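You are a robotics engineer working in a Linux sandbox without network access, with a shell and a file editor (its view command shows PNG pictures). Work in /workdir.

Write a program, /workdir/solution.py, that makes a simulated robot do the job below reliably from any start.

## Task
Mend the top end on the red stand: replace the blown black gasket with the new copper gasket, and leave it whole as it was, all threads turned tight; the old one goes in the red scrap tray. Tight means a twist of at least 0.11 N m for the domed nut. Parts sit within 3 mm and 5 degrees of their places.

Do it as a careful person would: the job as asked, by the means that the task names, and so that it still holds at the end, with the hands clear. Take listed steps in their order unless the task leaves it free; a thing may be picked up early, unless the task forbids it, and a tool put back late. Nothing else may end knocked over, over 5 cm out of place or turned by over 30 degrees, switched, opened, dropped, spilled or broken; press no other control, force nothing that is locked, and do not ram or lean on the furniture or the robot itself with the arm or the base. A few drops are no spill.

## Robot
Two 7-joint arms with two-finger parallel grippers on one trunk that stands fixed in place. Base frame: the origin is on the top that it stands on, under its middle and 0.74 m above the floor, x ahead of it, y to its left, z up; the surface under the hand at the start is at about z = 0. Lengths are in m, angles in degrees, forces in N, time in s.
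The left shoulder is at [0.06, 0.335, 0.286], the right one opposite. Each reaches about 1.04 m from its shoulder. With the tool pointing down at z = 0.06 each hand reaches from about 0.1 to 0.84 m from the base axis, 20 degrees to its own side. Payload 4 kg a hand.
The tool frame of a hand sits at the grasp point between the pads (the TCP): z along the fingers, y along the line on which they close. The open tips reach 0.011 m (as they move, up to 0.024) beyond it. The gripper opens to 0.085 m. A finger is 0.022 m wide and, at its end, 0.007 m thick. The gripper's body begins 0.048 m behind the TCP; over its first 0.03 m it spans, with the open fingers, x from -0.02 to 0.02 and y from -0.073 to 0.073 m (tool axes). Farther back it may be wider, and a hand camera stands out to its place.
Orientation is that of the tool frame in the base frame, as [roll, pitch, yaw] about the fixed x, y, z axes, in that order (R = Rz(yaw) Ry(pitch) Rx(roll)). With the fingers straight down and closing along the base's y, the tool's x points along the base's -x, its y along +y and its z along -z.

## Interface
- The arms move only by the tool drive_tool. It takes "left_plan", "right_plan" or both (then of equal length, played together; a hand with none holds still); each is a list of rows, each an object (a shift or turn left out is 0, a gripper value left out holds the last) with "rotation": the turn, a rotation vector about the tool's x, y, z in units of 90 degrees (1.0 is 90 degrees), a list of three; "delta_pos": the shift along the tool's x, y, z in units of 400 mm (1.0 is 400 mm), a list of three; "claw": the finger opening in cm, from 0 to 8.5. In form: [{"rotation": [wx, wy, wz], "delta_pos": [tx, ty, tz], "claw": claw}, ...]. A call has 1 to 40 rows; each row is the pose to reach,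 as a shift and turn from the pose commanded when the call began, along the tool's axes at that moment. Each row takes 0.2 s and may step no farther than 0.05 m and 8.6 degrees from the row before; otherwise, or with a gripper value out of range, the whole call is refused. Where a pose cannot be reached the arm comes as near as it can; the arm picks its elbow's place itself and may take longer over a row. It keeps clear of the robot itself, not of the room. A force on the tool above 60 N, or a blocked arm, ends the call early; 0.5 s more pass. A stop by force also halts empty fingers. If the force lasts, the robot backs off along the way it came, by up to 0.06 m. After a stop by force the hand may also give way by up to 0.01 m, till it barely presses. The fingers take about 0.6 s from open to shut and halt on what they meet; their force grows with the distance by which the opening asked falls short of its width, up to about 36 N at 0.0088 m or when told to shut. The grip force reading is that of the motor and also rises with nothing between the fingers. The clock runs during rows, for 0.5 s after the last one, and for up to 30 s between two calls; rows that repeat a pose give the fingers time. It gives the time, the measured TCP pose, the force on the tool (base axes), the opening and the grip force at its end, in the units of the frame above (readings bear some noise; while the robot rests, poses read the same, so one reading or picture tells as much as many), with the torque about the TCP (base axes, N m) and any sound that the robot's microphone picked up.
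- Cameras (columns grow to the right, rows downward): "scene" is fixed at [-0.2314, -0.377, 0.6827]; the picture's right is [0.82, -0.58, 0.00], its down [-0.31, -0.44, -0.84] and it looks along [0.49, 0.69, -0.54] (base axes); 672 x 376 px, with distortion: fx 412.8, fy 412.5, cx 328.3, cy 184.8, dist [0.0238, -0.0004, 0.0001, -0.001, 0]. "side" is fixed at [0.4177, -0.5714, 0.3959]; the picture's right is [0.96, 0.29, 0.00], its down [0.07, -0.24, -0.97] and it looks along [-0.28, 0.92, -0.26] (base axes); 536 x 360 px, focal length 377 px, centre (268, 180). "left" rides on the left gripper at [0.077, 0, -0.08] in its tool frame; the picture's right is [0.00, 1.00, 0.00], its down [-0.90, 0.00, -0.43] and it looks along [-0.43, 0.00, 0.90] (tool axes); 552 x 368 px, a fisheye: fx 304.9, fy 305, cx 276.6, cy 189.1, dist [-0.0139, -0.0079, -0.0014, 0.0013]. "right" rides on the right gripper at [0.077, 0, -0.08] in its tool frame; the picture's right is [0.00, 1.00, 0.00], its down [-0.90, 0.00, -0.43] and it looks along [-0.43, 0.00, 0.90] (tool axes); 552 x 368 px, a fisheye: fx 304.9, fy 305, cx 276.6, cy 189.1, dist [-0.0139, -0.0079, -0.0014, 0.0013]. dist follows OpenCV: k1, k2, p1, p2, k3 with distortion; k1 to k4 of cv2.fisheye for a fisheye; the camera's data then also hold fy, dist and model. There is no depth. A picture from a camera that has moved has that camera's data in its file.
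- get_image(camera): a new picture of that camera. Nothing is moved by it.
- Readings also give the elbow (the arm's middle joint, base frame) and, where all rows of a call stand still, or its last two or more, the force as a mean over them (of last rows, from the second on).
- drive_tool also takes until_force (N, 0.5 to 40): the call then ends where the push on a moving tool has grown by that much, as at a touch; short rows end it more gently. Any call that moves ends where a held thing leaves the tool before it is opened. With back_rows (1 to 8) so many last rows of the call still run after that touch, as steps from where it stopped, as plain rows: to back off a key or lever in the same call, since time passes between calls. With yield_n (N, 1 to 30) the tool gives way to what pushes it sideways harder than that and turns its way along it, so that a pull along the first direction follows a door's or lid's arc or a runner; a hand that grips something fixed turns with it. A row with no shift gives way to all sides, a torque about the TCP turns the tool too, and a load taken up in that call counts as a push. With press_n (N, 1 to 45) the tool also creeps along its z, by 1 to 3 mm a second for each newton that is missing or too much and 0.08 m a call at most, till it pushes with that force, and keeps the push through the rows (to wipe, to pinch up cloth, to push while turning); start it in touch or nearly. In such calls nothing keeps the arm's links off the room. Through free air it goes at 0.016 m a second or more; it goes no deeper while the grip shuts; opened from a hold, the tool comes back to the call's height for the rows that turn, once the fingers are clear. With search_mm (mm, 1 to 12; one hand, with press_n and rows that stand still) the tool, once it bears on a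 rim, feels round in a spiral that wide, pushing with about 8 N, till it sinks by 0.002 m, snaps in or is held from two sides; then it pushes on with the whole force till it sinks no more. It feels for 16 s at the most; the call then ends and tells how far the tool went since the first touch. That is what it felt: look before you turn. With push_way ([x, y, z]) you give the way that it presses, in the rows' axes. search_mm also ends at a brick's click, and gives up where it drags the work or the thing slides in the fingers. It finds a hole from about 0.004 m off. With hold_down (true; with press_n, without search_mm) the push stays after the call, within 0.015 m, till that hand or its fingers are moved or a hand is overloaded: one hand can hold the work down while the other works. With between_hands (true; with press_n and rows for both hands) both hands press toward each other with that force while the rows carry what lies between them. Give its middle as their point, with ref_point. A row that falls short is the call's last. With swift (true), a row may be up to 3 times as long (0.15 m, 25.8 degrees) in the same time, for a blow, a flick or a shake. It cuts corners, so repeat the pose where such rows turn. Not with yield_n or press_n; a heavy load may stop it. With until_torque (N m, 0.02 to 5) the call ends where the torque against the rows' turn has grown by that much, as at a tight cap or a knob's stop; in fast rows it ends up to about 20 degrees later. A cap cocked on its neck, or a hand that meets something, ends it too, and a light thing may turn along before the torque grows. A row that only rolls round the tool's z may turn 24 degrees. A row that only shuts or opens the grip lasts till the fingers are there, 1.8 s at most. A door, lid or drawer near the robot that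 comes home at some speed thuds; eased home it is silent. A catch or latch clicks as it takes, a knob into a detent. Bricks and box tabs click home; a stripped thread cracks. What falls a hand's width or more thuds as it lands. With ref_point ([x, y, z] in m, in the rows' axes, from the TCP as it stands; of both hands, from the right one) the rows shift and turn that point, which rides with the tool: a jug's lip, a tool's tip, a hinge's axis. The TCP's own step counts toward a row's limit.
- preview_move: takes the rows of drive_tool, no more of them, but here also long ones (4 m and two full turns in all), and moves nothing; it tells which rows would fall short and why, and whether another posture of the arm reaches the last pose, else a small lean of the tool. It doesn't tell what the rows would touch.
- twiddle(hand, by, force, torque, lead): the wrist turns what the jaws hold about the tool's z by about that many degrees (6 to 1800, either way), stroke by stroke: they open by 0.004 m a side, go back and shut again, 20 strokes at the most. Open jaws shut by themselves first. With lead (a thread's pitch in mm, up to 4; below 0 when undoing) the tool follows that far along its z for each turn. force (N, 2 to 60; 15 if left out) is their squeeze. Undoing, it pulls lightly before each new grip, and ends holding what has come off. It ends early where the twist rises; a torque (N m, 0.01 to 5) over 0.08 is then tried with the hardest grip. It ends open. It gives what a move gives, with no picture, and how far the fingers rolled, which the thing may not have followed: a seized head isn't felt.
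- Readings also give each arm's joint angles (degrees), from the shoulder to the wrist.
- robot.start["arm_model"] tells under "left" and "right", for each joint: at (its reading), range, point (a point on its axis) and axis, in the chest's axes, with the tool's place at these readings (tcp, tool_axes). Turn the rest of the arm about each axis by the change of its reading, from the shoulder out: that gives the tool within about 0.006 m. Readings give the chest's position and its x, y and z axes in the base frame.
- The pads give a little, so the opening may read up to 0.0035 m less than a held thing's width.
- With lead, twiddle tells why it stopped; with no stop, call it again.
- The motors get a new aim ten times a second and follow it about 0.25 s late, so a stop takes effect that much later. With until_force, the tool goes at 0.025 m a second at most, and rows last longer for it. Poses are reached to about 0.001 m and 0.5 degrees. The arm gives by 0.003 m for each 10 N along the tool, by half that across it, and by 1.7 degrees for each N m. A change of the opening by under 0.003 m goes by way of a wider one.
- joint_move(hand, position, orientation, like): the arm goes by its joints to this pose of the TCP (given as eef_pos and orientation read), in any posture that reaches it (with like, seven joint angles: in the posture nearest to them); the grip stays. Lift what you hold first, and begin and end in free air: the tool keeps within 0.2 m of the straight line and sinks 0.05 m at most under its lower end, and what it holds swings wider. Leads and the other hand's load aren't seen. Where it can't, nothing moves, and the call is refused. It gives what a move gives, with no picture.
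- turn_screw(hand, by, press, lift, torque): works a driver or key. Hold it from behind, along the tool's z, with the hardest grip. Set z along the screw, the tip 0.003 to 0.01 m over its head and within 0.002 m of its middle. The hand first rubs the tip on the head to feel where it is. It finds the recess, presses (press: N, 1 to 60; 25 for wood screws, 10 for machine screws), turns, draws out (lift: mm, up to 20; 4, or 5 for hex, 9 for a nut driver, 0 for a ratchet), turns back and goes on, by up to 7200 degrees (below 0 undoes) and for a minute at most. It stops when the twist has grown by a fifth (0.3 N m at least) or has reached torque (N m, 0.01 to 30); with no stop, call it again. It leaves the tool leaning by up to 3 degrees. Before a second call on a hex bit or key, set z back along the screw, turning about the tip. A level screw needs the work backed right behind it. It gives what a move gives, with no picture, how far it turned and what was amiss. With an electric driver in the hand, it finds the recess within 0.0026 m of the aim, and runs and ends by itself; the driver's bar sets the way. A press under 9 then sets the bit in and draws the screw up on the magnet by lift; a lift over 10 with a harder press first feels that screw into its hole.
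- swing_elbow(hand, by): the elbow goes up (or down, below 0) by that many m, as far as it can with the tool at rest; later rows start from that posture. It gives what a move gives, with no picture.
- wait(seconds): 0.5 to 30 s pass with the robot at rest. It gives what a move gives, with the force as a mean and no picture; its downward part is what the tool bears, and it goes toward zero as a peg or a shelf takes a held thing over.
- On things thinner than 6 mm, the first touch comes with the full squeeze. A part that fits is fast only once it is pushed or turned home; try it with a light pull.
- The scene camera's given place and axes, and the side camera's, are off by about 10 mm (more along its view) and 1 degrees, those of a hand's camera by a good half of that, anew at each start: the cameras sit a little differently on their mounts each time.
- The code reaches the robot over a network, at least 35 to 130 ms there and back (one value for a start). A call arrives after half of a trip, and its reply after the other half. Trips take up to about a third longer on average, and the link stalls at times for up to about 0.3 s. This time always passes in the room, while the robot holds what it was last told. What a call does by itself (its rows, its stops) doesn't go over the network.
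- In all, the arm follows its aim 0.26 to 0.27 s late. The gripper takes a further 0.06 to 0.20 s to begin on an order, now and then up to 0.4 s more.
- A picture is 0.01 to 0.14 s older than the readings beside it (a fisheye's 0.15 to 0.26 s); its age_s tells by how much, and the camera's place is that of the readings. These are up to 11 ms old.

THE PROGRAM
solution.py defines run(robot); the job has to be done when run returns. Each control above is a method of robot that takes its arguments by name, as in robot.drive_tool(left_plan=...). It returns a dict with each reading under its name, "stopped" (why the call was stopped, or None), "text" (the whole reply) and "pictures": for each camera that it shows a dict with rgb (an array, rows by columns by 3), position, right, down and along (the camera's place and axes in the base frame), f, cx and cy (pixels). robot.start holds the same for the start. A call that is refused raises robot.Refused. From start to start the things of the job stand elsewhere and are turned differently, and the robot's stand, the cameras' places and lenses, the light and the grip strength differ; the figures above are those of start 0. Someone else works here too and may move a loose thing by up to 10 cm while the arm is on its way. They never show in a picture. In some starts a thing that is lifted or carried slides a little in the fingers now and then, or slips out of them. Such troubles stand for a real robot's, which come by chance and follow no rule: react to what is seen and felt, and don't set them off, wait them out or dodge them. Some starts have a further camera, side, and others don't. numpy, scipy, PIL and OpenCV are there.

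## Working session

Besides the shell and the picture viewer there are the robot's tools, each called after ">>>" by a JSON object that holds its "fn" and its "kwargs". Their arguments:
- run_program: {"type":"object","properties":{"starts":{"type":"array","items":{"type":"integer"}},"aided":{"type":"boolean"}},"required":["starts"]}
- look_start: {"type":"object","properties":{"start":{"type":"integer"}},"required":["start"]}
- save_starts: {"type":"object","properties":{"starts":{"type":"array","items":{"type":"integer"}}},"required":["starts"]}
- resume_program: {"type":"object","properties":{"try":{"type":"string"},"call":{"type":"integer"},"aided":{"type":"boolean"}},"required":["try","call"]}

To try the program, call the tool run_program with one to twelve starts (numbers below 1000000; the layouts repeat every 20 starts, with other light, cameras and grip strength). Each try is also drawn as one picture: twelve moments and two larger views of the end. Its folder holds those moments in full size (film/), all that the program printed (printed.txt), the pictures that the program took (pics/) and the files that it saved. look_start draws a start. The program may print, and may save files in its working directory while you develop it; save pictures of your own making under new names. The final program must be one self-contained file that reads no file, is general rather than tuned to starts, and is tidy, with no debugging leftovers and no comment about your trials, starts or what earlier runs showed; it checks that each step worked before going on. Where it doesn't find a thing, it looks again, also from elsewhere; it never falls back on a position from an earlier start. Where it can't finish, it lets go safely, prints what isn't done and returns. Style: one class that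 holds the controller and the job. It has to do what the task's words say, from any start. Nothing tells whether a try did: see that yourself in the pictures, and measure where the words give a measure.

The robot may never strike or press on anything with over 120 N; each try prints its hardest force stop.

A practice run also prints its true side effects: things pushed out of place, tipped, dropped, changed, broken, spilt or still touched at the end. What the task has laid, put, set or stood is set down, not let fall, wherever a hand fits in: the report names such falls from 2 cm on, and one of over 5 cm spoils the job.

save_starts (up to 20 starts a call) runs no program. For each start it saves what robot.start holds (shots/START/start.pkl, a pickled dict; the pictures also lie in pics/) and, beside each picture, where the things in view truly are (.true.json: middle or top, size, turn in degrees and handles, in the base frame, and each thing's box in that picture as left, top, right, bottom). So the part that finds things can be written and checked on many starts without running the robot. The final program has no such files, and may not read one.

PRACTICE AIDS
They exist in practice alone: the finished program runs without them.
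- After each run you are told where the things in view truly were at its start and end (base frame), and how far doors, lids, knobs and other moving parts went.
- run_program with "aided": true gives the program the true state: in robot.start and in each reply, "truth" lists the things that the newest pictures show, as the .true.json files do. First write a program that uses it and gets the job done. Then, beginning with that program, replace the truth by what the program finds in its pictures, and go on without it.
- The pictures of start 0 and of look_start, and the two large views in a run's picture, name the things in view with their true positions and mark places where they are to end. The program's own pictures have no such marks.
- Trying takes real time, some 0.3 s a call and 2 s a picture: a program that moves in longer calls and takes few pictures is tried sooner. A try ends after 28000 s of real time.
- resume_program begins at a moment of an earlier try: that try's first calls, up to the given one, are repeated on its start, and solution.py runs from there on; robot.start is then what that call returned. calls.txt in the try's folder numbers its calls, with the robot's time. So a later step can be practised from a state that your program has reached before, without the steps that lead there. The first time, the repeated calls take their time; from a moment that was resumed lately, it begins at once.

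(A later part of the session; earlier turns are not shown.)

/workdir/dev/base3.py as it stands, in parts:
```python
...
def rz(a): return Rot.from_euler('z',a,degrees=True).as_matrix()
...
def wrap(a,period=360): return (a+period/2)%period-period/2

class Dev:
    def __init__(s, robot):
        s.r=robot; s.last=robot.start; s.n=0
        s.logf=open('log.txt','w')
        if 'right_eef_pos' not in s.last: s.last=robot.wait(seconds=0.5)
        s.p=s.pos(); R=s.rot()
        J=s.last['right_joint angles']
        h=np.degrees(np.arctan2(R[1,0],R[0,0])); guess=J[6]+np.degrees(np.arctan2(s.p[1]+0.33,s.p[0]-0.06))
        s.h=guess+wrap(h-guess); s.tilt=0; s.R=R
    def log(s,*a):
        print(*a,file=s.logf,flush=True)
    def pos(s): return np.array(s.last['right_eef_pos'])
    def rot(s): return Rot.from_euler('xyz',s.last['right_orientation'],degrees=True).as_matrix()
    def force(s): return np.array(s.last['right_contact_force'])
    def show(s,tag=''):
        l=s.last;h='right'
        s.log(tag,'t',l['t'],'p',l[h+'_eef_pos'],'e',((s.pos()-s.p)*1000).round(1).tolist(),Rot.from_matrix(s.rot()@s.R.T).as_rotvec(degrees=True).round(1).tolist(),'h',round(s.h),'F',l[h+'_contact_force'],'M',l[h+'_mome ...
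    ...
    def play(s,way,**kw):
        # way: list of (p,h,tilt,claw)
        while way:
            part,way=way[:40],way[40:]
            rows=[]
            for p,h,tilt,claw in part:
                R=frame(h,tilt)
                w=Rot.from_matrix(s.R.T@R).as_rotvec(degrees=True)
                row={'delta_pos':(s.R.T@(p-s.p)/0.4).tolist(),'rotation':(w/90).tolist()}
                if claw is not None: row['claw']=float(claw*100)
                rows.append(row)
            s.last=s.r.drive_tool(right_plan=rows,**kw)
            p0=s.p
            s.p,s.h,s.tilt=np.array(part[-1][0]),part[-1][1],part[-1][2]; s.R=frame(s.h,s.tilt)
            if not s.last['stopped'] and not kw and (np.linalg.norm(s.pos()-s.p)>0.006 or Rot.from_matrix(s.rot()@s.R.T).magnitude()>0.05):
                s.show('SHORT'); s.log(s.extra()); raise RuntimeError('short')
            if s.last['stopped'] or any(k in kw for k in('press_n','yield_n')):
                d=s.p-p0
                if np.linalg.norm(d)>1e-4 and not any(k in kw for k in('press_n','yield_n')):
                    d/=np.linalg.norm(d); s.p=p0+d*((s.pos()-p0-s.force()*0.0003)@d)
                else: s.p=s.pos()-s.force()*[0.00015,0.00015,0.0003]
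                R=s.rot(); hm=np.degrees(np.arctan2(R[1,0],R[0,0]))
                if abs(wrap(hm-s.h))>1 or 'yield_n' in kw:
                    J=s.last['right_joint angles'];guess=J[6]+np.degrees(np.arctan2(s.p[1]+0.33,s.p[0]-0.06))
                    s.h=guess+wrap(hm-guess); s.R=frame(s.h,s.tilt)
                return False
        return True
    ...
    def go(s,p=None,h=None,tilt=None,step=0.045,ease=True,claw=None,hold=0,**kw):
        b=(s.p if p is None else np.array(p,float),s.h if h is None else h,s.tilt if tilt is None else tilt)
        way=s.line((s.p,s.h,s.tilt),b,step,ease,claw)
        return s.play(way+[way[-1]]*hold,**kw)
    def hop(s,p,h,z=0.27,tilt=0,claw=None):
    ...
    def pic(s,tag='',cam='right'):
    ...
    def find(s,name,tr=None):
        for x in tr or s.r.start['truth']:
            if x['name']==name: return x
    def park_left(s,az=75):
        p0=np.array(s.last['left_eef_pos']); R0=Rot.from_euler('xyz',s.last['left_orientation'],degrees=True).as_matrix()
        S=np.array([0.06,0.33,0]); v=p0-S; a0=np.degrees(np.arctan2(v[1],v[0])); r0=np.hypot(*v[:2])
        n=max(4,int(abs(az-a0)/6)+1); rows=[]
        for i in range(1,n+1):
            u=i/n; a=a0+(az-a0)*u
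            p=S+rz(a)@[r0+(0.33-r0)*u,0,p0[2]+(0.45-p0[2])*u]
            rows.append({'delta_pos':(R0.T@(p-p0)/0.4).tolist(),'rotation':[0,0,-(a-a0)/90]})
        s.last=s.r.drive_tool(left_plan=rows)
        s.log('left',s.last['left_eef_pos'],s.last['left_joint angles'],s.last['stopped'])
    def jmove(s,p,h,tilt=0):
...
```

```bash
cd /workdir; cut -c1-1700 runs/009_start8/log.txt | head -30
```

```text
{'left': {'at': [-3.86, 0.58, 8.24, 86.57, -0.09, 92.86, -167.93], 'range': [[-175.0, 175.0], [-126.0, 126.0], [-175.0, 175.0], [2.0, 145.0], [-175.0, 175.0], [-117.0, 117.0], [-175.0, 175.0]], 'point': [[0.06, 0.33, -0.1283], [0.0596, 0.3354, 0.0], [0.0613, 0.3419, 0.2104], [0.0648, 0.3358, 0.4208], [0.2697, 0.3732, 0.4312], [0.3731, 0.3952, 0.4364], [0.3732, 0.395, 0.269]], 'axis': [[0.0, 0.0, -1.0], [-0.0673, 0.9977, 0.0], [0.01, 0.0007, 1.0], [-0.2096, 0.9778, 0.0014], [0.9766, 0.2093, 0.0499], [-0.2096, 0.9778, -0.0001], [0.0, -0.0001, -1.0]], 'slides': [False, False, False, False, False, False, False], 'tcp': [0.3732, 0.395, 0.1269], 'tool_axes': [[-1.0, -0.0004, 0.0], [-0.0004, 1.0, -0.0001], [0.0, -0.0001, -1.0]]}, 'right': {'at': [41.98, 32.85, 0.52, 45.29, -0.29, 101.85, 138.43], 'range': [[-175.0, 175.0], [-126.0, 126.0], [-175.0, 175.0], [2.0, 145.0], [-175.0, 175.0], [-117.0, 117.0], [-175.0, 175.0]], 'point': [[0.06, -0.33, -0.1283], [0.0636, -0.334, 0.0], [0.1527, -0.2624, 0.1768], [0.2333, -0.1813, 0.3535], [0.3816, -0.0411, 0.3963], [0.459, 0.0279, 0.4181], [0.4589, 0.028, 0.2506]], 'axis': [[0.0, 0.0, 1.0], [-0.6688, 0.7434, 0.0], [-0.4033, -0.3628, -0.8401], [-0.6631, 0.7485, -0.0049], [-0.7318, -0.6497, -0.2056], [-0.6639, 0.7478, 0.0001], [-0.0001, -0.0002, 1.0]], 'slides': [False, False, False, False, False, False, False], 'tcp': [0.4589, 0.028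, 0.1086], 'tool_axes': [[-1.0, -0.0005, -0.0001], [-0.0005, 1.0, 0.0002], [0.0001, 0.0002, -1.0]]}}
left [0.1443, 0.6482, 0.45] [-37.2, 1.9, 40.7, 78.7, -1.5, 99.7, -165.9] None
at t 9.1 p [0.2141, 0.2246, 0.2997] e [-0.9, -0.4, -0.3] [0.1, 0.2, -0.1] h 0 F [-1.6, 0.1, 0.2] M [0.01, -0.01, -0.02] op 0.0235 g 0.0 J [95, 43, 51, 54, -32, 94, -56] 
75 -1 1 {'stopped': None, 'right hand would fall short': 'row 1, 2, 3, 4, 5, 6, 7, 8, 9, 10, 11, 12, 13, 14, 15, 16, 17, 18, 19, 20, 21, 22, 23, 24, 25 (row 1: the arm would meet the other arm; short by 0.031 m and 29.0 degrees; no clear posture reaches the last pose from here; it does with the tool turned by [15.0, 26.0, 0.0] degrees about the base axes)', 'truth': [{'name': 'new copper gasket', 'centre': [0.315, 0.127, 0.021], 'size': [0.125, 0.071, 0.002], 'yaw': -95.0, 'tilt': 0, 'foot_top_z': [0.02, 0.022]}, {'name': 'finned cylinder head', 'centre': [0.184, 0.259, 0.129], 'size': [0.107, 0.094, 0.063], 'yaw': -90.0, 'tilt': 0, 'foot_top_z': [0.097, 0.161]}, {'name': 'camshaft', 'centre': [0.185, 0.265, 0.151], 'size': [0.072, 0.04, 0.04], 'yaw': -90.0, 'tilt': 0, 'foot_top_z': [0.131, 0.172]}, {'name': 'rocker carrier', 'centre': [0.185, 0.255, 0.162], 'size': [0.076, 0.066, 0.049], 'yaw': -90.0, 'tilt': 0, 'foot_top_z': [0.137, 0.186]}, {'name': 'domed nut', 'centre': [0.161, 0.284, 0.182], 'size': [0.017, 0.017, 0.018], 'yaw': -90.0, 'tilt': 0, 'foot_top_z': [0.173, 0.191]}, {'name': 'domed nut', 'centre': [0.209, 0.284, 0.182], 'size': [0.017, 0.017, 0.018], 'yaw': -90.0, 'tilt': 0, 'foot_top_z': [0.173, 0.191]}, {'name': 'domed nut', 'centre': [0.161, 0.226, 0.182], 'size': [0.017, 0.017, 0.018], 'yaw': -90.0, 'tilt': 0, 'foot_top_z': [0.173, 0.191]}, {'name': 'domed nut', 'centre': [0.209, 0.226, 0.182], 'size': [0.017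, 0.017, 0.018], 'yaw': -90.0, 'tilt': 0, 'foot_top_z': [0.173, 0.191]}, {'name': 'blown black gasket', 'centre': [0.185, 0.245, 0.097], 'size': [0.125, 0.071, 0.002], 'yaw': -90.0, 'tilt': 0, 'foot_top_z': [0.096, 0.098]}, {'name': 'scrap tray', 
75 -1 -1 {'stopped': None, 'right hand would fall short': 'row 17, 18, 19, 20, 21, 22, 23, 24, 25 (row 17: the arm would meet the other arm; short by 0.0 m and 15.0 degrees; another posture of the arm reaches the last pose)', 'truth': [{'name': 'new copper gasket', 'centre': [0.315, 0.127, 0.021], 'size': [0.125, 0.071, 0.002], 'yaw': -95.0, 'tilt': 0, 'foot_top_z': [0.02, 0.022]}, {'name': 'finned cylinder head', 'centre': [0.184, 0.259, 0.129], 'size': [0.107, 0.094, 0.063], 'yaw': -90.0, 'tilt': 0, 'foot_top_z': [0.097, 0.161]}, {'name': 'camshaft', 'centre': [0.185, 0.265, 0.151], 'size': [0.072, 0.04, 0.04], 'yaw': -90.0, 'tilt': 0, 'foot_top_z': [0.131, 0.172]}, {'name': 'rocker carrier', 'centre': [0.185, 0.255, 0.162], 'size': [0.076, 0.066, 0.049], 'yaw': -90.0, 'tilt': 0, 'foot_top_z': [0.137, 0.186]}, {'name': 'domed nut', 'centre': [0.161, 0.284, 0.182], 'size': [0.017, 0.017, 0.018], 'yaw': -90.0, 'tilt': 0, 'foot_top_z': [0.173, 0.191]}, {'name': 'domed nut', 'centre': [0.209, 0.284, 0.182], 'size': [0.017, 0.017, 0.018], 'yaw': -90.0, 'tilt': 0, 'foot_top_z': [0.173, 0.191]}, {'name': 'domed nut', 'centre': [0.161, 0.226, 0.182], 'size': [0.017, 0.017, 0.018], 'yaw': -90.0, 'tilt': 0, 'foot_top_z': [0.173, 0.191]}, {'name': 'domed nut', 'centre': [0.209, 0.226, 0.182], 'size': [0.017, 0.017, 0.018], 'yaw': -90.0, 'tilt': 0, 'foot_top_z': [0.173, 0.191]}, {'name': 'blown black gasket', 'centre': [0.185, 0.245, 0.097], 'size': [0.125, 0.071, 0.002], 'yaw': -90.0, 'tilt': 0, 'foot_top_z': [0.096, 0.098]}, {'name': 'scrap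 tray', 'top': [0.172, 0.065, 0.004], 'size': [0.164, 0.119], 'yaw': -90.0}, {'name': 'wooden gasket rest', 'centre': [0.317, 0.142, 0.01], 's
75 1 1 {'stopped': None, 'right hand would fall short': 'row 19, 20, 21, 22, 23, 24, 25 (row 19: the arm would meet the other arm; short by 0.0 m and 4.0 degrees; another posture of the arm reaches the last pose)', 'truth': [{'name': 'new copper gasket', 'centre': [0.315, 0.127, 0.021], 'size': [0.125, 0.071, 0.002], 'yaw': -95.0, 'tilt': 0, 'foot_top_z': [0.02, 0.022]}, {'name': 'finned cylinder head', 'centre': [0.184, 0.259, 0.129], 'size': [0.107, 0.094, 0.063], 'yaw': -90.0, 'tilt': 0, 'foot_top_z': [0.097, 0.161]}, {'name': 'camshaft', 'centre': [0.185, 0.265, 0.151], 'size': [0.072, 0.04, 0.04], 'yaw': -90.0, 'tilt': 0, 'foot_top_z': [0.131, 0.172]}, {'name': 'rocker carrier', 'centre': [0.185, 0.255, 0.162], 'size': [0.076, 0.066, 0.049], 'yaw': -90.0, 'tilt': 0, 'foot_top_z': [0.137, 0.186]}, {'name': 'domed nut', 'centre': [0.161, 0.284, 0.182], 'size': [0.017, 0.017, 0.018], 'yaw': -90.0, 'tilt': 0, 'foot_top_z': [0.173, 0.191]}, {'name': 'domed nut', 'centre': [0.209, 0.284, 0.182], 'size': [0.017, 0.017, 0.018], 'yaw': -90.0, 'tilt': 0, 'foot_top_z': [0.173, 0.191]}, {'name': 'domed nut', 'centre': [0.161, 0.226, 0.182], 'size': [0.017, 0.017, 0.018], 'yaw': -90.0, 'tilt': 0, 'foot_top_z': [0.173, 0.191]}, {'name': 'domed nut', 'centre': [0.209, 0.226, 0.182], 'size': [0.017, 0.017, 0.018], 'yaw': -90.0, 'tilt': 0, 'foot_top_z': [0.173, 0.191]}, {'name': 'blown black gasket', 'centre': [0.185, 0.245, 0.097], 'size': [0.125, 0.071, 0.002], 'yaw': -90.0, 'tilt': 0, 'foot_top_z': [0.096, 0.098]}, {'name': 'scrap tray', 'top': [0.172, 0.065, 0.004], 'size': [0.164, 0.119], 'yaw': -90.0}, {'name': 'wooden gasket rest', 'centre':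 [0.317, 0.142, 0.01], 'size': [0.1,
left [-0.1051, 0.6164, 0.4487] [-61.7, 2.9, 63.4, 79.0, -2.6, 99.8, -163.8] None
120 -1 1 {'stopped': None, 'right hand would fall short': 'row 1, 2, 3, 4, 5, 6, 7, 8, 9, 10, 11, 12, 13, 14, 15, 16, 17, 18, 19, 20, 21, 22, 23, 24, 25 (row 1: the arm would meet the other arm; short by 0.03 m and 28.0 degrees; no clear posture reaches the last pose from here; it does with the tool turned by [15.0, 26.0, 0.0] degrees about the base axes)', 'truth': [{'name': 'new copper gasket', 'centre': [0.315, 0.127, 0.021], 'size': [0.125, 0.071, 0.002], 'yaw': -95.0, 'tilt': 0, 'foot_top_z': [0.02, 0.022]}, {'name': 'finned cylinder head', 'centre': [0.184, 0.259, 0.129], 'size': [0.107, 0.094, 0.063], 'yaw': -90.0, 'tilt': 0, 'foot_top_z': [0.097, 0.161]}, {'name': 'camshaft', 'centre': [0.185, 0.265, 0.151], 'size': [0.072, 0.04, 0.04], 'yaw': -90.0, 'tilt': 0, 'foot_top_z': [0.131, 0.172]}, {'name': 'rocker carrier', 'centre': [0.185, 0.255, 0.162], 'size': [0.076, 0.066, 0.049], 'yaw': -90.0, 'tilt': 0, 'foot_top_z': [0.137, 0.186]}, {'name': 'domed nut', 'centre': [0.161, 0.284, 0.182], 'size': [0.017, 0.017, 0.018], 'yaw': -90.0, 'tilt': 0, 'foot_top_z': [0.173, 0.191]}, {'name': 'domed nut', 'centre': [0.209, 0.284, 0.182], 'size': [0.017, 0.017, 0.018], 'yaw': -90.0, 'tilt': 0, 'foot_top_z': [0.173, 0.191]}, {'name': 'domed nut', 'centre': [0.161, 0.226, 0.182], 'size': [0.017, 0.017, 0.018], 'yaw': -90.0, 'tilt': 0, 'foot_top_z': [0.173, 0.191]}, {'name': 'domed nut', 'centre': [0.209, 0.226, 0.182], 'size': [0.017, 0.017, 0.018], 'yaw': -90.0, 'tilt': 0, 'foot_top_z': [0.173, 0.191]}, {'name': 'blown black gasket', 'centre': [0.185, 0.245, 0.097], 'size': [0.125, 0.071, 0.002], 'yaw': -90.0, 'tilt': 0, 'foot_top_z': [0.096, 0.098]}, {'name':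 'scrap tray', 
120 -1 -1 {'stopped': None, 'right hand would fall short': 'row 17, 18, 19, 20, 21, 22, 23, 24, 25 (row 17: the arm would meet the other arm; short by 0.0 m and 17.0 degrees; another posture of the arm reaches the last pose)', 'truth': [{'name': 'new copper gasket', 'centre': [0.315, 0.127, 0.021], 'size': [0.125, 0.071, 0.002], 'yaw': -95.0, 'tilt': 0, 'foot_top_z': [0.02, 0.022]}, {'name': 'finned cylinder head', 'centre': [0.184, 0.259, 0.129], 'size': [0.107, 0.094, 0.063], 'yaw': -90.0, 'tilt': 0, 'foot_top_z': [0.097, 0.161]}, {'name': 'camshaft', 'centre': [0.185, 0.265, 0.151], 'size': [0.072, 0.04, 0.04], 'yaw': -90.0, 'tilt': 0, 'foot_top_z': [0.131, 0.172]}, {'name': 'rocker carrier', 'centre': [0.185, 0.255, 0.162], 'size': [0.076, 0.066, 0.049], 'yaw': -90.0, 'tilt': 0, 'foot_top_z': [0.137, 0.186]}, {'name': 'domed nut', 'centre': [0.161, 0.284, 0.182], 'size': [0.017, 0.017, 0.018], 'yaw': -90.0, 'tilt': 0, 'foot_top_z': [0.173, 0.191]}, {'name': 'domed nut', 'centre': [0.209, 0.284, 0.182], 'size': [0.017, 0.017, 0.018], 'yaw': -90.0, 'tilt': 0, 'foot_top_z': [0.173, 0.191]}, {'name': 'domed nut', 'centre': [0.161, 0.226, 0.182], 'size': [0.017, 0.017, 0.018], 'yaw': -90.0, 'tilt': 0, 'foot_top_z': [0.173, 0.191]}, {'name': 'domed nut', 'centre': [0.209, 0.226, 0.182], 'size': [0.017, 0.017, 0.018], 'yaw': -90.0, 'tilt': 0, 'foot_top_z': [0.173, 0.191]}, {'name': 'blown black gasket', 'centre': [0.185, 0.245, 0.097], 'size': [0.125, 0.071, 0.002], 'yaw': -90.0, 'tilt': 0, 'foot_top_z': [0.096, 0.098]}, {'name': 'scrap tray', 'top': [0.172, 0.065, 0.004], 'size': [0.164, 0.119], 'yaw': -90.0}, {'name': 'wooden gasket rest', 'centre': [0.317, 0.142, 0.01], '
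120 1 1 {'stopped': None, 'right hand would fall short': 'row 19, 20, 21, 22, 23, 24, 25 (row 19: the arm would meet the other arm; short by 0.0 m and 8.0 degrees; another posture of the arm reaches the last pose)', 'truth': [{'name': 'new copper gasket', 'centre': [0.315, 0.127, 0.021], 'size': [0.125, 0.071, 0.002], 'yaw': -95.0, 'tilt': 0, 'foot_top_z': [0.02, 0.022]}, {'name': 'finned cylinder head', 'centre': [0.184, 0.259, 0.129], 'size': [0.107, 0.094, 0.063], 'yaw': -90.0, 'tilt': 0, 'foot_top_z': [0.097, 0.161]}, {'name': 'camshaft', 'centre': [0.185, 0.265, 0.151], 'size': [0.072, 0.04, 0.04], 'yaw': -90.0, 'tilt': 0, 'foot_top_z': [0.131, 0.172]}, {'name': 'rocker carrier', 'centre': [0.185, 0.255, 0.162], 'size': [0.076, 0.066, 0.049], 'yaw': -90.0, 'tilt': 0, 'foot_top_z': [0.137, 0.186]}, {'name': 'domed nut', 'centre': [0.161, 0.284, 0.182], 'size': [0.017, 0.017, 0.018], 'yaw': -90.0, 'tilt': 0, 'foot_top_z': [0.173, 0.191]}, {'name': 'domed nut', 'centre': [0.209, 0.284, 0.182], 'size': [0.017, 0.017, 0.018], 'yaw': -90.0, 'tilt': 0, 'foot_top_z': [0.173, 0.191]}, {'name': 'domed nut', 'centre': [0.161, 0.226, 0.182], 'size': [0.017, 0.017, 0.018], 'yaw': -90.0, 'tilt': 0, 'foot_top_z': [0.173, 0.191]}, {'name': 'domed nut', 'centre': [0.209, 0.226, 0.182], 'size': [0.017, 0.017, 0.018], 'yaw': -90.0, 'tilt': 0, 'foot_top_z': [0.173, 0.191]}, {'name': 'blown black gasket', 'centre': [0.185, 0.245, 0.097], 'size': [0.125, 0.071, 0.002], 'yaw': -90.0, 'tilt': 0, 'foot_top_z': [0.096, 0.098]}, {'name': 'scrap tray', 'top': [0.172, 0.065, 0.004], 'size': [0.164, 0.119], 'yaw': -90.0}, {'name': 'wooden gasket rest', 'centre': [0.317, 0.142, 0.01], 'size': [0.1
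left [-0.2582, 0.4153, 0.4506] [-90.5, 5.3, 84.2, 79.1, -5.3, 100.3, -159.5] None
165 -1 1 {'stopped': None, 'right hand would fall short': 'row 1, 2, 3, 4, 5, 6, 7, 8, 9, 10, 11, 12, 13, 14, 15, 16, 17, 18, 19, 20, 21, 22, 23, 24, 25 (row 1: the arm would meet the other arm; short by 0.026 m and 24.0 degrees; no clear posture reaches the last pose from here; it does with the tool turned by [7.0, 13.0, 0.0] degrees about the base axes)', 'truth': [{'name': 'new copper gasket', 'centre': [0.315, 0.127, 0.021], 'size': [0.125, 0.071, 0.002], 'yaw': -95.0, 'tilt': 0, 'foot_top_z': [0.02, 0.022]}, {'name': 'finned cylinder head', 'centre': [0.184, 0.259, 0.129], 'size': [0.107, 0.094, 0.063], 'yaw': -90.0, 'tilt': 0, 'foot_top_z': [0.097, 0.161]}, {'name': 'camshaft', 'centre': [0.185, 0.265, 0.151], 'size': [0.072, 0.04, 0.04], 'yaw': -90.0, 'tilt': 0, 'foot_top_z': [0.131, 0.172]}, {'name': 'rocker carrier', 'centre': [0.185, 0.255, 0.162], 'size': [0.076, 0.066, 0.049], 'yaw': -90.0, 'tilt': 0, 'foot_top_z': [0.137, 0.186]}, {'name': 'domed nut', 'centre': [0.161, 0.284, 0.182], 'size': [0.017, 0.017, 0.018], 'yaw': -90.0, 'tilt': 0, 'foot_top_z': [0.173, 0.191]}, {'name': 'domed nut', 'centre': [0.209, 0.284, 0.182], 'size': [0.017, 0.017, 0.018], 'yaw': -90.0, 'tilt': 0, 'foot_top_z': [0.173, 0.191]}, {'name': 'domed nut', 'centre': [0.161, 0.226, 0.182], 'size': [0.017, 0.017, 0.018], 'yaw': -90.0, 'tilt': 0, 'foot_top_z': [0.173, 0.191]}, {'name': 'domed nut', 'centre': [0.209, 0.226, 0.182], 'size': [0.017, 0.017, 0.018], 'yaw': -90.0, 'tilt': 0, 'foot_top_z': [0.173, 0.191]}, {'name': 'blown black gasket', 'centre': [0.185, 0.245, 0.097], 'size': [0.125, 0.071, 0.002], 'yaw': -90.0, 'tilt': 0, 'foot_top_z': [0.096, 0.098]}, {'name': 'scrap tray', 
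165 -1 -1 {'stopped': None, 'right hand would fall short': 'row 17, 18, 19, 20, 21, 22, 23, 24, 25 (row 17: the arm would meet the other arm; short by 0.0 m and 17.0 degrees; another posture of the arm reaches the last pose)', 'truth': [{'name': 'new copper gasket', 'centre': [0.315, 0.127, 0.021], 'size': [0.125, 0.071, 0.002], 'yaw': -95.0, 'tilt': 0, 'foot_top_z': [0.02, 0.022]}, {'name': 'finned cylinder head', 'centre': [0.184, 0.259, 0.129], 'size': [0.107, 0.094, 0.063], 'yaw': -90.0, 'tilt': 0, 'foot_top_z': [0.097, 0.161]}, {'name': 'camshaft', 'centre': [0.185, 0.265, 0.151], 'size': [0.072, 0.04, 0.04], 'yaw': -90.0, 'tilt': 0, 'foot_top_z': [0.131, 0.172]}, {'name': 'rocker carrier', 'centre': [0.185, 0.255, 0.162], 'size': [0.076, 0.066, 0.049], 'yaw': -90.0, 'tilt': 0, 'foot_top_z': [0.137, 0.186]}, {'name': 'domed nut', 'centre': [0.161, 0.284, 0.182], 'size': [0.017, 0.017, 0.018], 'yaw': -90.0, 'tilt': 0, 'foot_top_z': [0.173, 0.191]}, {'name': 'domed nut', 'centre': [0.209, 0.284, 0.182], 'size': [0.017, 0.017, 0.018], 'yaw': -90.0, 'tilt': 0, 'foot_top_z': [0.173, 0.191]}, {'name': 'domed nut', 'centre': [0.161, 0.226, 0.182], 'size': [0.017, 0.017, 0.018], 'yaw': -90.0, 'tilt': 0, 'foot_top_z': [0.173, 0.191]}, {'name': 'domed nut', 'centre': [0.209, 0.226, 0.182], 'size': [0.017, 0.017, 0.018], 'yaw': -90.0, 'tilt': 0, 'foot_top_z': [0.173, 0.191]}, {'name': 'blown black gasket', 'centre': [0.185, 0.245, 0.097], 'size': [0.125, 0.071, 0.002], 'yaw': -90.0, 'tilt': 0, 'foot_top_z': [0.096, 0.098]}, {'name': 'scrap tray', 'top': [0.172, 0.065, 0.004], 'size': [0.164, 0.119], 'yaw': -90.0}, {'name': 'wooden gasket rest', 'centre': [0.317, 0.142, 0.01], '
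165 1 1 {'stopped': None, 'right hand would fall short': 'row 19, 20, 21, 22, 23, 24, 25 (row 19: the arm would meet the other arm; short by 0.0 m and 12.0 degrees; another posture of the arm reaches the last pose)', 'truth': [{'name': 'new copper gasket', 'centre': [0.315, 0.127, 0.021], 'size': [0.125, 0.071, 0.002], 'yaw': -95.0, 'tilt': 0, 'foot_top_z': [0.02, 0.022]}, {'name': 'finned cylinder head', 'centre': [0.184, 0.259, 0.129], 'size': [0.107, 0.094, 0.063], 'yaw': -90.0, 'tilt': 0, 'foot_top_z': [0.097, 0.161]}, {'name': 'camshaft', 'centre': [0.185, 0.265, 0.151], 'size': [0.072, 0.04, 0.04], 'yaw': -90.0, 'tilt': 0, 'foot_top_z': [0.131, 0.172]}, {'name': 'rocker carrier', 'centre': [0.185, 0.255, 0.162], 'size': [0.076, 0.066, 0.049], 'yaw': -90.0, 'tilt': 0, 'foot_top_z': [0.137, 0.186]}, {'name': 'domed nut', 'centre': [0.161, 0.284, 0.182], 'size': [0.017, 0.017, 0.018], 'yaw': -90.0, 'tilt': 0, 'foot_top_z': [0.173, 0.191]}, {'name': 'domed nut', 'centre': [0.209, 0.284, 0.182], 'size': [0.017, 0.017, 0.018], 'yaw': -90.0, 'tilt': 0, 'foot_top_z': [0.173, 0.191]}, {'name': 'domed nut', 'centre': [0.161, 0.226, 0.182], 'size': [0.017, 0.017, 0.018], 'yaw': -90.0, 'tilt': 0, 'foot_top_z': [0.173, 0.191]}, {'name': 'domed nut', 'centre': [0.209, 0.226, 0.182], 'size': [0.017, 0.017, 0.018], 'yaw': -90.0, 'tilt': 0, 'foot_top_z': [0.173, 0.191]}, {'name': 'blown black gasket', 'centre': [0.185, 0.245, 0.097], 'size': [0.125, 0.071, 0.002], 'yaw': -90.0, 'tilt': 0, 'foot_top_z': [0.096, 0.098]}, {'name': 'scrap tray', 'top': [0.172, 0.065, 0.004], 'size': [0.164, 0.119], 'yaw': -90.0}, {'name': 'wooden gasket rest', 'centre': [0.317, 0.142, 0.01], 'size': [0.
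left [0.1438, 0.6508, 0.4507] [-34.1, 2.7, 44.7, 78.1, -1.8, 100.1, -164.8] None
left [0.347, 0.4942, 0.4489] [-9.6, 2.4, 21.8, 78.2, -0.9, 99.7, -166.8] None
30 -1 1 {'stopped': None, 'right hand would fall short': 'row 1, 2, 3, 4, 5, 6, 7, 8, 9, 10, 11, 12, 13, 14, 15, 16, 17, 18, 19, 20, 21, 22, 23, 24, 25 (row 1: the arm would meet the other arm; short by 0.028 m and 26.0 degrees; no clear posture reaches the last pose from here; it does with the tool turned by [7.0, 13.0, 0.0] degrees about the base axes)', 'truth': [{'name': 'new copper gasket', 'centre': [0.315, 0.127, 0.021], 'size': [0.125, 0.071, 0.002], 'yaw': -95.0, 'tilt': 0, 'foot_top_z': [0.02, 0.022]}, {'name': 'finned cylinder head', 'centre': [0.184, 0.259, 0.129], 'size': [0.107, 0.094, 0.063], 'yaw': -90.0, 'tilt': 0, 'foot_top_z': [0.097, 0.161]}, {'name': 'camshaft', 'centre': [0.185, 0.265, 0.151], 'size': [0.072, 0.04, 0.04], 'yaw': -90.0, 'tilt': 0, 'foot_top_z': [0.131, 0.172]}, {'name': 'rocker carrier', 'centre': [0.185, 0.255, 0.162], 'size': [0.076, 0.066, 0.049], 'yaw': -90.0, 'tilt': 0, 'foot_top_z': [0.137, 0.186]}, {'name': 'domed nut', 'centre': [0.161, 0.284, 0.182], 'size': [0.017, 0.017, 0.018], 'yaw': -90.0, 'tilt': 0, 'foot_top_z': [0.173, 0.191]}, {'name': 'domed nut', 'centre': [0.209, 0.284, 0.182], 'size': [0.017, 0.017, 0.018], 'yaw': -90.0, 'tilt': 0, 'foot_top_z': [0.173, 0.191]}, {'name': 'domed nut', 'centre': [0.161, 0.226, 0.182], 'size': [0.017, 0.017, 0.018], 'yaw': -90.0, 'tilt': 0, 'foot_top_z': [0.173, 0.191]}, {'name': 'domed nut', 'centre': [0.209, 0.226, 0.182], 'size': [0.017, 0.017, 0.018], 'yaw': -90.0, 'tilt': 0, 'foot_top_z': [0.173, 0.191]}, {'name': 'blown black gasket', 'centre': [0.185, 0.245, 0.097], 'size': [0.125, 0.071, 0.002], 'yaw': -90.0, 'tilt':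 0, 'foot_top_z': [0.096, 0.098]}, {'name': 'scrap tray', '
30 -1 -1 {'stopped': None, 'right hand would fall short': 'row 17, 18, 19, 20, 21, 22, 23, 24, 25 (row 17: the arm would meet the other arm; short by 0.0 m and 10.0 degrees; another posture of the arm reaches the last pose)', 'truth': [{'name': 'new copper gasket', 'centre': [0.315, 0.127, 0.021], 'size': [0.125, 0.071, 0.002], 'yaw': -95.0, 'tilt': 0, 'foot_top_z': [0.02, 0.022]}, {'name': 'finned cylinder head', 'centre': [0.184, 0.259, 0.129], 'size': [0.107, 0.094, 0.063], 'yaw': -90.0, 'tilt': 0, 'foot_top_z': [0.097, 0.161]}, {'name': 'camshaft', 'centre': [0.185, 0.265, 0.151], 'size': [0.072, 0.04, 0.04], 'yaw': -90.0, 'tilt': 0, 'foot_top_z': [0.131, 0.172]}, {'name': 'rocker carrier', 'centre': [0.185, 0.255, 0.162], 'size': [0.076, 0.066, 0.049], 'yaw': -90.0, 'tilt': 0, 'foot_top_z': [0.137, 0.186]}, {'name': 'domed nut', 'centre': [0.161, 0.284, 0.182], 'size': [0.017, 0.017, 0.018], 'yaw': -90.0, 'tilt': 0, 'foot_top_z': [0.173, 0.191]}, {'name': 'domed nut', 'centre': [0.209, 0.284, 0.182], 'size': [0.017, 0.017, 0.018], 'yaw': -90.0, 'tilt': 0, 'foot_top_z': [0.173, 0.191]}, {'name': 'domed nut', 'centre': [0.161, 0.226, 0.182], 'size': [0.017, 0.017, 0.018], 'yaw': -90.0, 'tilt': 0, 'foot_top_z': [0.173, 0.191]}, {'name': 'domed nut', 'centre': [0.209, 0.226, 0.182], 'size': [0.017, 0.017, 0.018], 'yaw': -90.0, 'tilt': 0, 'foot_top_z': [0.173, 0.191]}, {'name': 'blown black gasket', 'centre': [0.185, 0.245, 0.097], 'size': [0.125, 0.071, 0.002], 'yaw': -90.0, 'tilt': 0, 'foot_top_z': [0.096, 0.098]}, {'name': 'scrap tray', 'top': [0.172, 0.065, 0.004], 'size': [0.164, 0.119], 'yaw': -90.0}, {'name': 'wooden gasket rest', 'centre': [0.317, 0.142, 0.01], 's
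30 1 1 {'stopped': None, 'right hand would fall short': 'row 20, 21, 22, 23, 24, 25 (row 20: the arm would meet the other arm; short by 0.0 m and 10.0 degrees; another posture of the arm reaches the last pose)', 'truth': [{'name': 'new copper gasket', 'centre': [0.315, 0.127, 0.021], 'size': [0.125, 0.071, 0.002], 'yaw': -95.0, 'tilt': 0, 'foot_top_z': [0.02, 0.022]}, {'name': 'finned cylinder head', 'centre': [0.184, 0.259, 0.129], 'size': [0.107, 0.094, 0.063], 'yaw': -90.0, 'tilt': 0, 'foot_top_z': [0.097, 0.161]}, {'name': 'camshaft', 'centre': [0.185, 0.265, 0.151], 'size': [0.072, 0.04, 0.04], 'yaw': -90.0, 'tilt': 0, 'foot_top_z': [0.131, 0.172]}, {'name': 'rocker carrier', 'centre': [0.185, 0.255, 0.162], 'size': [0.076, 0.066, 0.049], 'yaw': -90.0, 'tilt': 0, 'foot_top_z': [0.137, 0.186]}, {'name': 'domed nut', 'centre': [0.161, 0.284, 0.182], 'size': [0.017, 0.017, 0.018], 'yaw': -90.0, 'tilt': 0, 'foot_top_z': [0.173, 0.191]}, {'name': 'domed nut', 'centre': [0.209, 0.284, 0.182], 'size': [0.017, 0.017, 0.018], 'yaw': -90.0, 'tilt': 0, 'foot_top_z': [0.173, 0.191]}, {'name': 'domed nut', 'centre': [0.161, 0.226, 0.182], 'size': [0.017, 0.017, 0.018], 'yaw': -90.0, 'tilt': 0, 'foot_top_z': [0.173, 0.191]}, {'name': 'domed nut', 'centre': [0.209, 0.226, 0.182], 'size': [0.017, 0.017, 0.018], 'yaw': -90.0, 'tilt': 0, 'foot_top_z': [0.173, 0.191]}, {'name': 'blown black gasket', 'centre': [0.185, 0.245, 0.097], 'size': [0.125, 0.071, 0.002], 'yaw': -90.0, 'tilt': 0, 'foot_top_z': [0.096, 0.098]}, {'name': 'scrap tray', 'top': [0.172, 0.065, 0.004], 'size': [0.164, 0.119], 'yaw': -90.0}, {'name': 'wooden gasket rest', 'centre': [0.317, 0.142, 0.01], 'size': [0.1, 0.
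```

```bash
cd /workdir/dev; cat > e8.py <<'E'
import re
def job(d,robot):
    E=np.array(d.find('rocker carrier')['centre']); E[2]=0
    def pose(hand): 
        return np.array(d.last[hand+'_eef_pos']),Rot.from_euler('xyz',d.last[hand+'_orientation'],degrees=True).as_matrix()
    def left(az,r,z):
        p0,R0=pose('left')
        S=np.array([0.06,0.33,0]); v=p0-S; a0=np.degrees(np.arctan2(v[1],v[0])); r0=np.hypot(*v[:2])
        n=max(10,int(abs(az-a0)/4)+1); rows=[]
        for i in range(1,n+1):
            u=i/n; a=a0+(az-a0)*u
            p=S+rz(a)@[r0+(r-r0)*u,0,p0[2]+(z-p0[2])*u]
            rows.append({'delta_pos':(R0.T@(p-p0)/0.4).tolist(),'rotation':[0,0,-(a-a0)/90]})
        d.last=robot.drive_tool(left_plan=rows)
        d.log('left',d.last['left_eef_pos'],d.last['left_joint angles'],d.last['stopped'])
    def prev(N,hs,hand='right',claw=2.4):
        p,R=pose(hand); h0=np.degrees(np.arctan2(R[1,0],R[0,0])); h0=hs[0]+wrap(h0-hs[0])
        rows=[{'delta_pos':(R.T@(q-p)/0.4).tolist(),'rotation':[0,0,-(h-h0)/90],'claw':claw} for q,h in [(np.r_[N[:2]*0.5+p[:2]*0.5,0.3],hs[0])]+[(N,h) for h in hs]]
        r=robot.preview_move(**{hand+'_plan':rows})
        t=r.get(hand+' hand would fall short')
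        if not t: return 'all'
        m=re.search(r'\(row (\d+): ([^;]*);([^;]*)',t); k=int(m.group(1))-2
        return f'{hs[k] if k>=0 else None} {m.group(2)[14:]}{m.group(3)}'
    left(75,0.33,0.45)
    d.hop(E+[0.06,-0.03,0.3],d.h); d.go(h=-20,claw=0.024); d.show('at')
    for az,r,z in ((75,0.33,0.45),(90,0.52,0.35),(150,0.52,0.35),(60,0.52,0.35)):
        left(az,r,z)
        for sx,sy in [(-1,1)]:
            N=E+[0.024*sx,0.029*sy,0.2]
            for claw in (2.4,1.4):
                d.log(az,sx,sy,claw,prev(N,list(range(-25,150,5)),claw=claw),'|',prev(N,list(range(-25,-150,-5)),claw=claw))
    d.go([0.35,-0.15,0.35],0)
    left(20,0.33,0.40)
    for sx,sy in [(-1,1),(1,1),(-1,-1)]:
        N=E+[0.024*sx,0.029*sy,0.2]
        d.log('L',sx,sy,prev(N,list(range(-25,150,5)),'left'),'|',prev(N,list(range(-25,-150,-5)),'left'),'|',prev(N,list(range(150,0,-5)),'left'))
E
cat base3.py e8.py > ../solution.py
```

```text
(no output)
```

>>> {"fn": "run_program", "kwargs": {"starts": [8], "aided": true}}

```text
start 8: the program ran to its end; ended at 33 s after 34 calls; force stops 0; side effects: none; picture: runs/010_start8/film.png
truly, at the start (base frame, m): new copper gasket middle [0.315, 0.127, 0.021], turned -95.0 degrees; finned cylinder head middle [0.184, 0.259, 0.129], turned -90.0 degrees; camshaft middle [0.185, 0.265, 0.151], turned -90.0 degrees; rocker carrier middle [0.185, 0.255, 0.162], turned -90.0 degrees; domed nut middle [0.161, 0.284, 0.182], turned -90.0 degrees; domed nut middle [0.209, 0.284, 0.182], turned -90.0 degrees; domed nut middle [0.161, 0.226, 0.182], turned -90.0 degrees; domed nut middle [0.209, 0.226, 0.182], turned -90.0 degrees; blown black gasket middle [0.185, 0.245, 0.097], turned -90.0 degrees; scrap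 tray top [0.172, 0.065, 0.004], turned -90.0 degrees; top end leaflet middle [0.498, 0.257, 0.133], turned -89.0 degrees; steel parts pan middle [0.315, 0.43, 0.008], turned -90.0 degrees; ramp plate middle [0.35, -0.1, 0.007], turned -90.0 degrees; wooden gasket rest middle [0.317, 0.142, 0.01], turned -95.0 degrees
truly, at the end (base frame, m): new copper gasket middle [0.315, 0.127, 0.021], turned -95.0 degrees; finned cylinder head middle [0.184, 0.259, 0.129], turned -90.0 degrees; camshaft middle [0.185, 0.265, 0.151], turned -90.0 degrees; rocker carrier middle [0.185, 0.255, 0.162], turned -90.0 degrees; domed nut middle [0.161, 0.284, 0.182], turned -90.0 degrees; domed nut middle [0.209, 0.284, 0.182], turned -90.0 degrees; domed nut middle [0.161, 0.226, 0.182], turned -90.0 degrees; domed nut middle [0.209, 0.226, 0.182], turned -90.0 degrees; blown black gasket middle [0.185, 0.245, 0.097], turned -90.0 degrees; scrap tray top [0.172, 0.065, 0.004], turned -90.0 degrees; roller sheave middle [0.34, -0.215, 0.022], turned -90.0 degrees; ramp plate middle [0.35, -0.1, 0.007], turned -90.0 degrees; black starter ratchet middle [0.25, -0.1, 0.005], turned -90.0 degrees; variator leaflet middle [0.524, -0.34, 0.133], turned -90.0 degrees; long steel sleeve middle [0.175, -0.105, 0.02], turned -90.0 degrees; finned sheave middle [0.19, -0.21, 0.013], turned -90.0 degrees
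```

```bash
cd /workdir; cut -c1-260 runs/010_start8/log.txt | head -30
```

```text
left [0.1443, 0.6487, 0.4505] [-37.2, 2.2, 40.7, 78.4, -1.4, 99.9, -165.5] None
at t 10.3 p [0.2445, 0.2248, 0.2999] e [-0.5, -0.2, -0.1] [-0.2, 0.2, -0.1] h -20 F [-0.6, 0.1, 0.8] M [-0.08, -0.01, 0.01] op 0.0237 g 0.0 J [90, 45, 50, 51, -33, 96, -74] 
left [0.1463, 0.6494, 0.4492] [-37.1, 2.3, 40.6, 78.6, -1.4, 99.7, -165.7] None
75 -1 1 2.4 -25 meet the other arm short by 0.019 m and 0.0 degrees | -25 meet the other arm short by 0.019 m and 0.0 degrees
75 -1 1 1.4 -25 meet the other arm short by 0.019 m and 0.0 degrees | -25 meet the other arm short by 0.019 m and 0.0 degrees
left [0.0591, 0.8482, 0.3496] [-67.0, 32.9, 46.9, 61.2, -23.5, 94.6, -151.4] None
90 -1 1 2.4 -25 meet the other arm short by 0.022 m and 0.0 degrees | -25 meet the other arm short by 0.022 m and 0.0 degrees
90 -1 1 1.4 -25 meet the other arm short by 0.022 m and 0.0 degrees | -25 meet the other arm short by 0.022 m and 0.0 degrees
left [-0.39, 0.5925, 0.3517] [-121.9, 36.7, 60.6, 60.4, -31.7, 98.2, -146.4] None
150 -1 1 2.4 -25 meet the other arm short by 0.005 m and 0.0 degrees | -25 meet the other arm short by 0.005 m and 0.0 degrees
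150 -1 1 1.4 -25 meet the other arm short by 0.005 m and 0.0 degrees | -25 meet the other arm short by 0.005 m and 0.0 degrees
left [0.3199, 0.7781, 0.3498] [-40.0, 31.3, 39.2, 61.2, -19.1, 93.2, -154.9] None
60 -1 1 2.4 -25 meet the other arm short by 0.02 m and 0.0 degrees | -25 meet the other arm short by 0.02 m and 0.0 degrees
60 -1 1 1.4 -25 meet the other arm short by 0.02 m and 0.0 degrees | -25 meet the other arm short by 0.02 m and 0.0 degrees
left [0.3695, 0.4444, 0.4016] [2.8, 1.5, 24.1, 87.8, -0.4, 90.7, -167.3] None
L -1 1 None its end (1 is at the shoulder) short by 0.067 m and 60.0 degrees | None its end (1 is at the shoulder) short by 0.067 m and 60.0 degrees | 150 meet the robot's body short by 0.04 m and 0.0 degrees
L 1 1 None its end (1 is at the shoulder) short by 0.066 m and 64.0 degrees | None its end (1 is at the shoulder) short by 0.066 m and 64.0 degrees | all
L -1 -1 None its end (1 is at the shoulder) short by 0.078 m and 64.0 degrees | None its end (1 is at the shoulder) short by 0.078 m and 64.0 degrees | 150 meet the robot's body short by 0.035 m and 0.0 degrees
```

```bash
cd /workdir/dev; python3 - <<'E'
s=open('e8.py').read()
a=s.index("    for az,r,z in")
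s=s[:a]+'''    def fk(hand,q):
        m=robot.start['arm_model'][hand]; p=np.array(m['tcp']); R=np.array(m['tool_axes']).T
        for i in range(6,-1,-1):
            T=Rot.from_rotvec(np.array(m['axis'][i])*(q[i]-m['at'][i]),degrees=True).as_matrix()
            p=m['point'][i]+T@(p-m['point'][i]); R=T@R
        return p+robot.start['chest position'],R
    d.log(fk('left',d.last['left_joint angles'])[0].round(4),fk('right',d.last['right_joint angles'])[0].round(4))
    N=E+[-0.024,0.029,0.2]
    for q in ([25,-10,100,80,10,100,-150],[25,-25,100,80,25,100,-150],[25,-40,110,70,35,100,-150],[45,-25,120,80,25,100,-150],[5,-25,80,80,25,100,-150]):
        p,R=fk('left',q)
        try: d.last=robot.joint_move(hand='left',position=p.tolist(),orientation=Rot.from_matrix(R).as_euler('xyz',degrees=True).tolist(),like=q)
        except robot.Refused as e: d.log('refused',q,p,e); continue
        d.log('left',d.last['t'],d.last['left_eef_pos'],d.last['left_joint angles'],d.last['stopped'])
        for claw in (2.4,):
            d.log(claw,prev(N,list(range(-25,150,5)),claw=claw),'|',prev(N,list(range(-25,-150,-5)),claw=claw))
            d.log('  z+',prev(N+[0,0,0.05],list(range(-25,150,5)),claw=claw))
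    d.pic('end','scene')
'''
open('e8.py','w').write(s)
E
cat base3.py e8.py > ../solution.py
```

```text
(no output)
```

>>> {"fn": "run_program", "kwargs": {"starts": [8], "aided": true}}

```text
start 8: the program ran to its end; ended at 24 s after 24 calls; force stops 0; side effects: none; picture: runs/011_start8/film.png
truly, at the start (base frame, m): new copper gasket middle [0.315, 0.127, 0.021], turned -95.0 degrees; finned cylinder head middle [0.184, 0.259, 0.129], turned -90.0 degrees; camshaft middle [0.185, 0.265, 0.151], turned -90.0 degrees; rocker carrier middle [0.185, 0.255, 0.162], turned -90.0 degrees; domed nut middle [0.161, 0.284, 0.182], turned -90.0 degrees; domed nut middle [0.209, 0.284, 0.182], turned -90.0 degrees; domed nut middle [0.161, 0.226, 0.182], turned -90.0 degrees; domed nut middle [0.209, 0.226, 0.182], turned -90.0 degrees; blown black gasket middle [0.185, 0.245, 0.097], turned -90.0 degrees; scrap tray top [0.172, 0.065, 0.004], turned -90.0 degrees; top end leaflet middle [0.498, 0.257, 0.133], turned -89.0 degrees; steel parts pan middle [0.315, 0.43, 0.008], turned -90.0 degrees; ramp plate middle [0.35, -0.1, 0.007], turned -90.0 degrees; wooden gasket rest middle [0.317, 0.142, 0.01], turned -95.0 degrees
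truly, at the end (base frame, m): new copper gasket middle [0.315, 0.127, 0.021], turned -95.0 degrees; finned cylinder head middle [0.184, 0.259, 0.129], turned -90.0 degrees; camshaft middle [0.185, 0.265, 0.151], turned -90.0 degrees; rocker carrier middle [0.185, 0.255, 0.162], turned -90.0 degrees; domed nut middle [0.161, 0.284, 0.182], turned -90.0 degrees; domed nut middle [0.209, 0.284, 0.182], turned -90.0 degrees; domed nut middle [0.161, 0.226, 0.182], turned -90.0 degrees; domed nut middle [0.209, 0.226, 0.182], turned -90.0 degrees; blown black gasket middle [0.185, 0.245, 0.097], turned -90.0 degrees; scrap tray top [0.172, 0.065, 0.004], turned -90.0 degrees; wooden gasket rest middle [0.317, 0.142, 0.01], turned -95.0 degrees; top end leaflet middle [0.498, 0.257, 0.133], turned -89.0 degrees; red scrap tray middle [0.172, 0.065, 0.012], turned -90.0 degrees; steel parts pan middle [0.315, 0.43, 0.008], turned -90.0 degrees; beige shorts middle [0.037, 0.761, 0.028], its own corners (two of the hem, then the upper outer ends) [[-0.037, 0.753, 0.001], [0.053, 0.854, 0.002], [0.003, 0.811, 0.023], [0.137, 0.8, 0.001]], the middle of its top edge [0.099, 0.815, 0.017], 20% lying open; long steel sleeve middle [0.175, -0.105, 0.02], turned -90.0 degrees
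```

```bash
cd /workdir; cut -c1-260 runs/011_start8/log.txt | head -30
```

```text
left [0.1443, 0.6487, 0.4505] [-37.2, 2.2, 40.7, 78.4, -1.4, 99.9, -165.5] None
at t 10.3 p [0.2445, 0.2248, 0.2999] e [-0.5, -0.2, -0.1] [-0.2, 0.2, -0.1] h -20 F [-0.6, 0.1, 0.8] M [-0.08, -0.01, 0.01] op 0.0237 g 0.0 J [90, 45, 50, 51, -33, 96, -74] 
[0.145  0.6484 0.4501] [0.2437 0.2246 0.2992]
left 13.8 [0.0805, 0.6611, 0.4377] [24.8, -10.1, 100.0, 79.9, 9.8, 100.0, -149.9] None
2.4 50 meet the other arm short by 0.0 m and 6.0 degrees | -85 meet the other arm short by 0.0 m and 5.0 degrees
  z+ 60 meet the other arm short by 0.0 m and 6.0 degrees
left 15.5 [-0.0286, 0.6932, 0.3906] [25.4, -24.4, 101.4, 80.0, 24.4, 99.7, -149.1] None
2.4 35 meet the other arm short by 0.0 m and 6.0 degrees | -85 meet the other arm short by 0.0 m and 5.0 degrees
  z+ 60 meet the other arm short by 0.0 m and 6.0 degrees
left 17.9 [-0.1713, 0.7323, 0.3257] [25.4, -39.5, 111.3, 70.0, 34.3, 99.6, -149.4] None
2.4 30 meet the other arm short by 0.0 m and 5.0 degrees | -85 meet the other arm short by 0.0 m and 5.0 degrees
  z+ 60 meet the other arm short by 0.0 m and 6.0 degrees
left 20.5 [-0.0067, 0.7034, 0.3548] [44.5, -25.4, 119.0, 80.0, 25.5, 100.3, -150.4] None
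2.4 -25 meet the other arm short by 0.005 m and 0.0 degrees | -25 meet the other arm short by 0.005 m and 0.0 degrees
  z+ 115 meet the other arm short by 0.0 m and 3.0 degrees
left 23.3 [-0.0483, 0.6727, 0.4352] [3.8, -22.9, 82.1, 80.2, 23.0, 98.7, -147.3] None
2.4 -5 meet the other arm short by 0.0 m and 5.0 degrees | -30 meet the other arm short by 0.001 m and 4.0 degrees
  z+ 50 meet the other arm short by 0.0 m and 6.0 degrees
```

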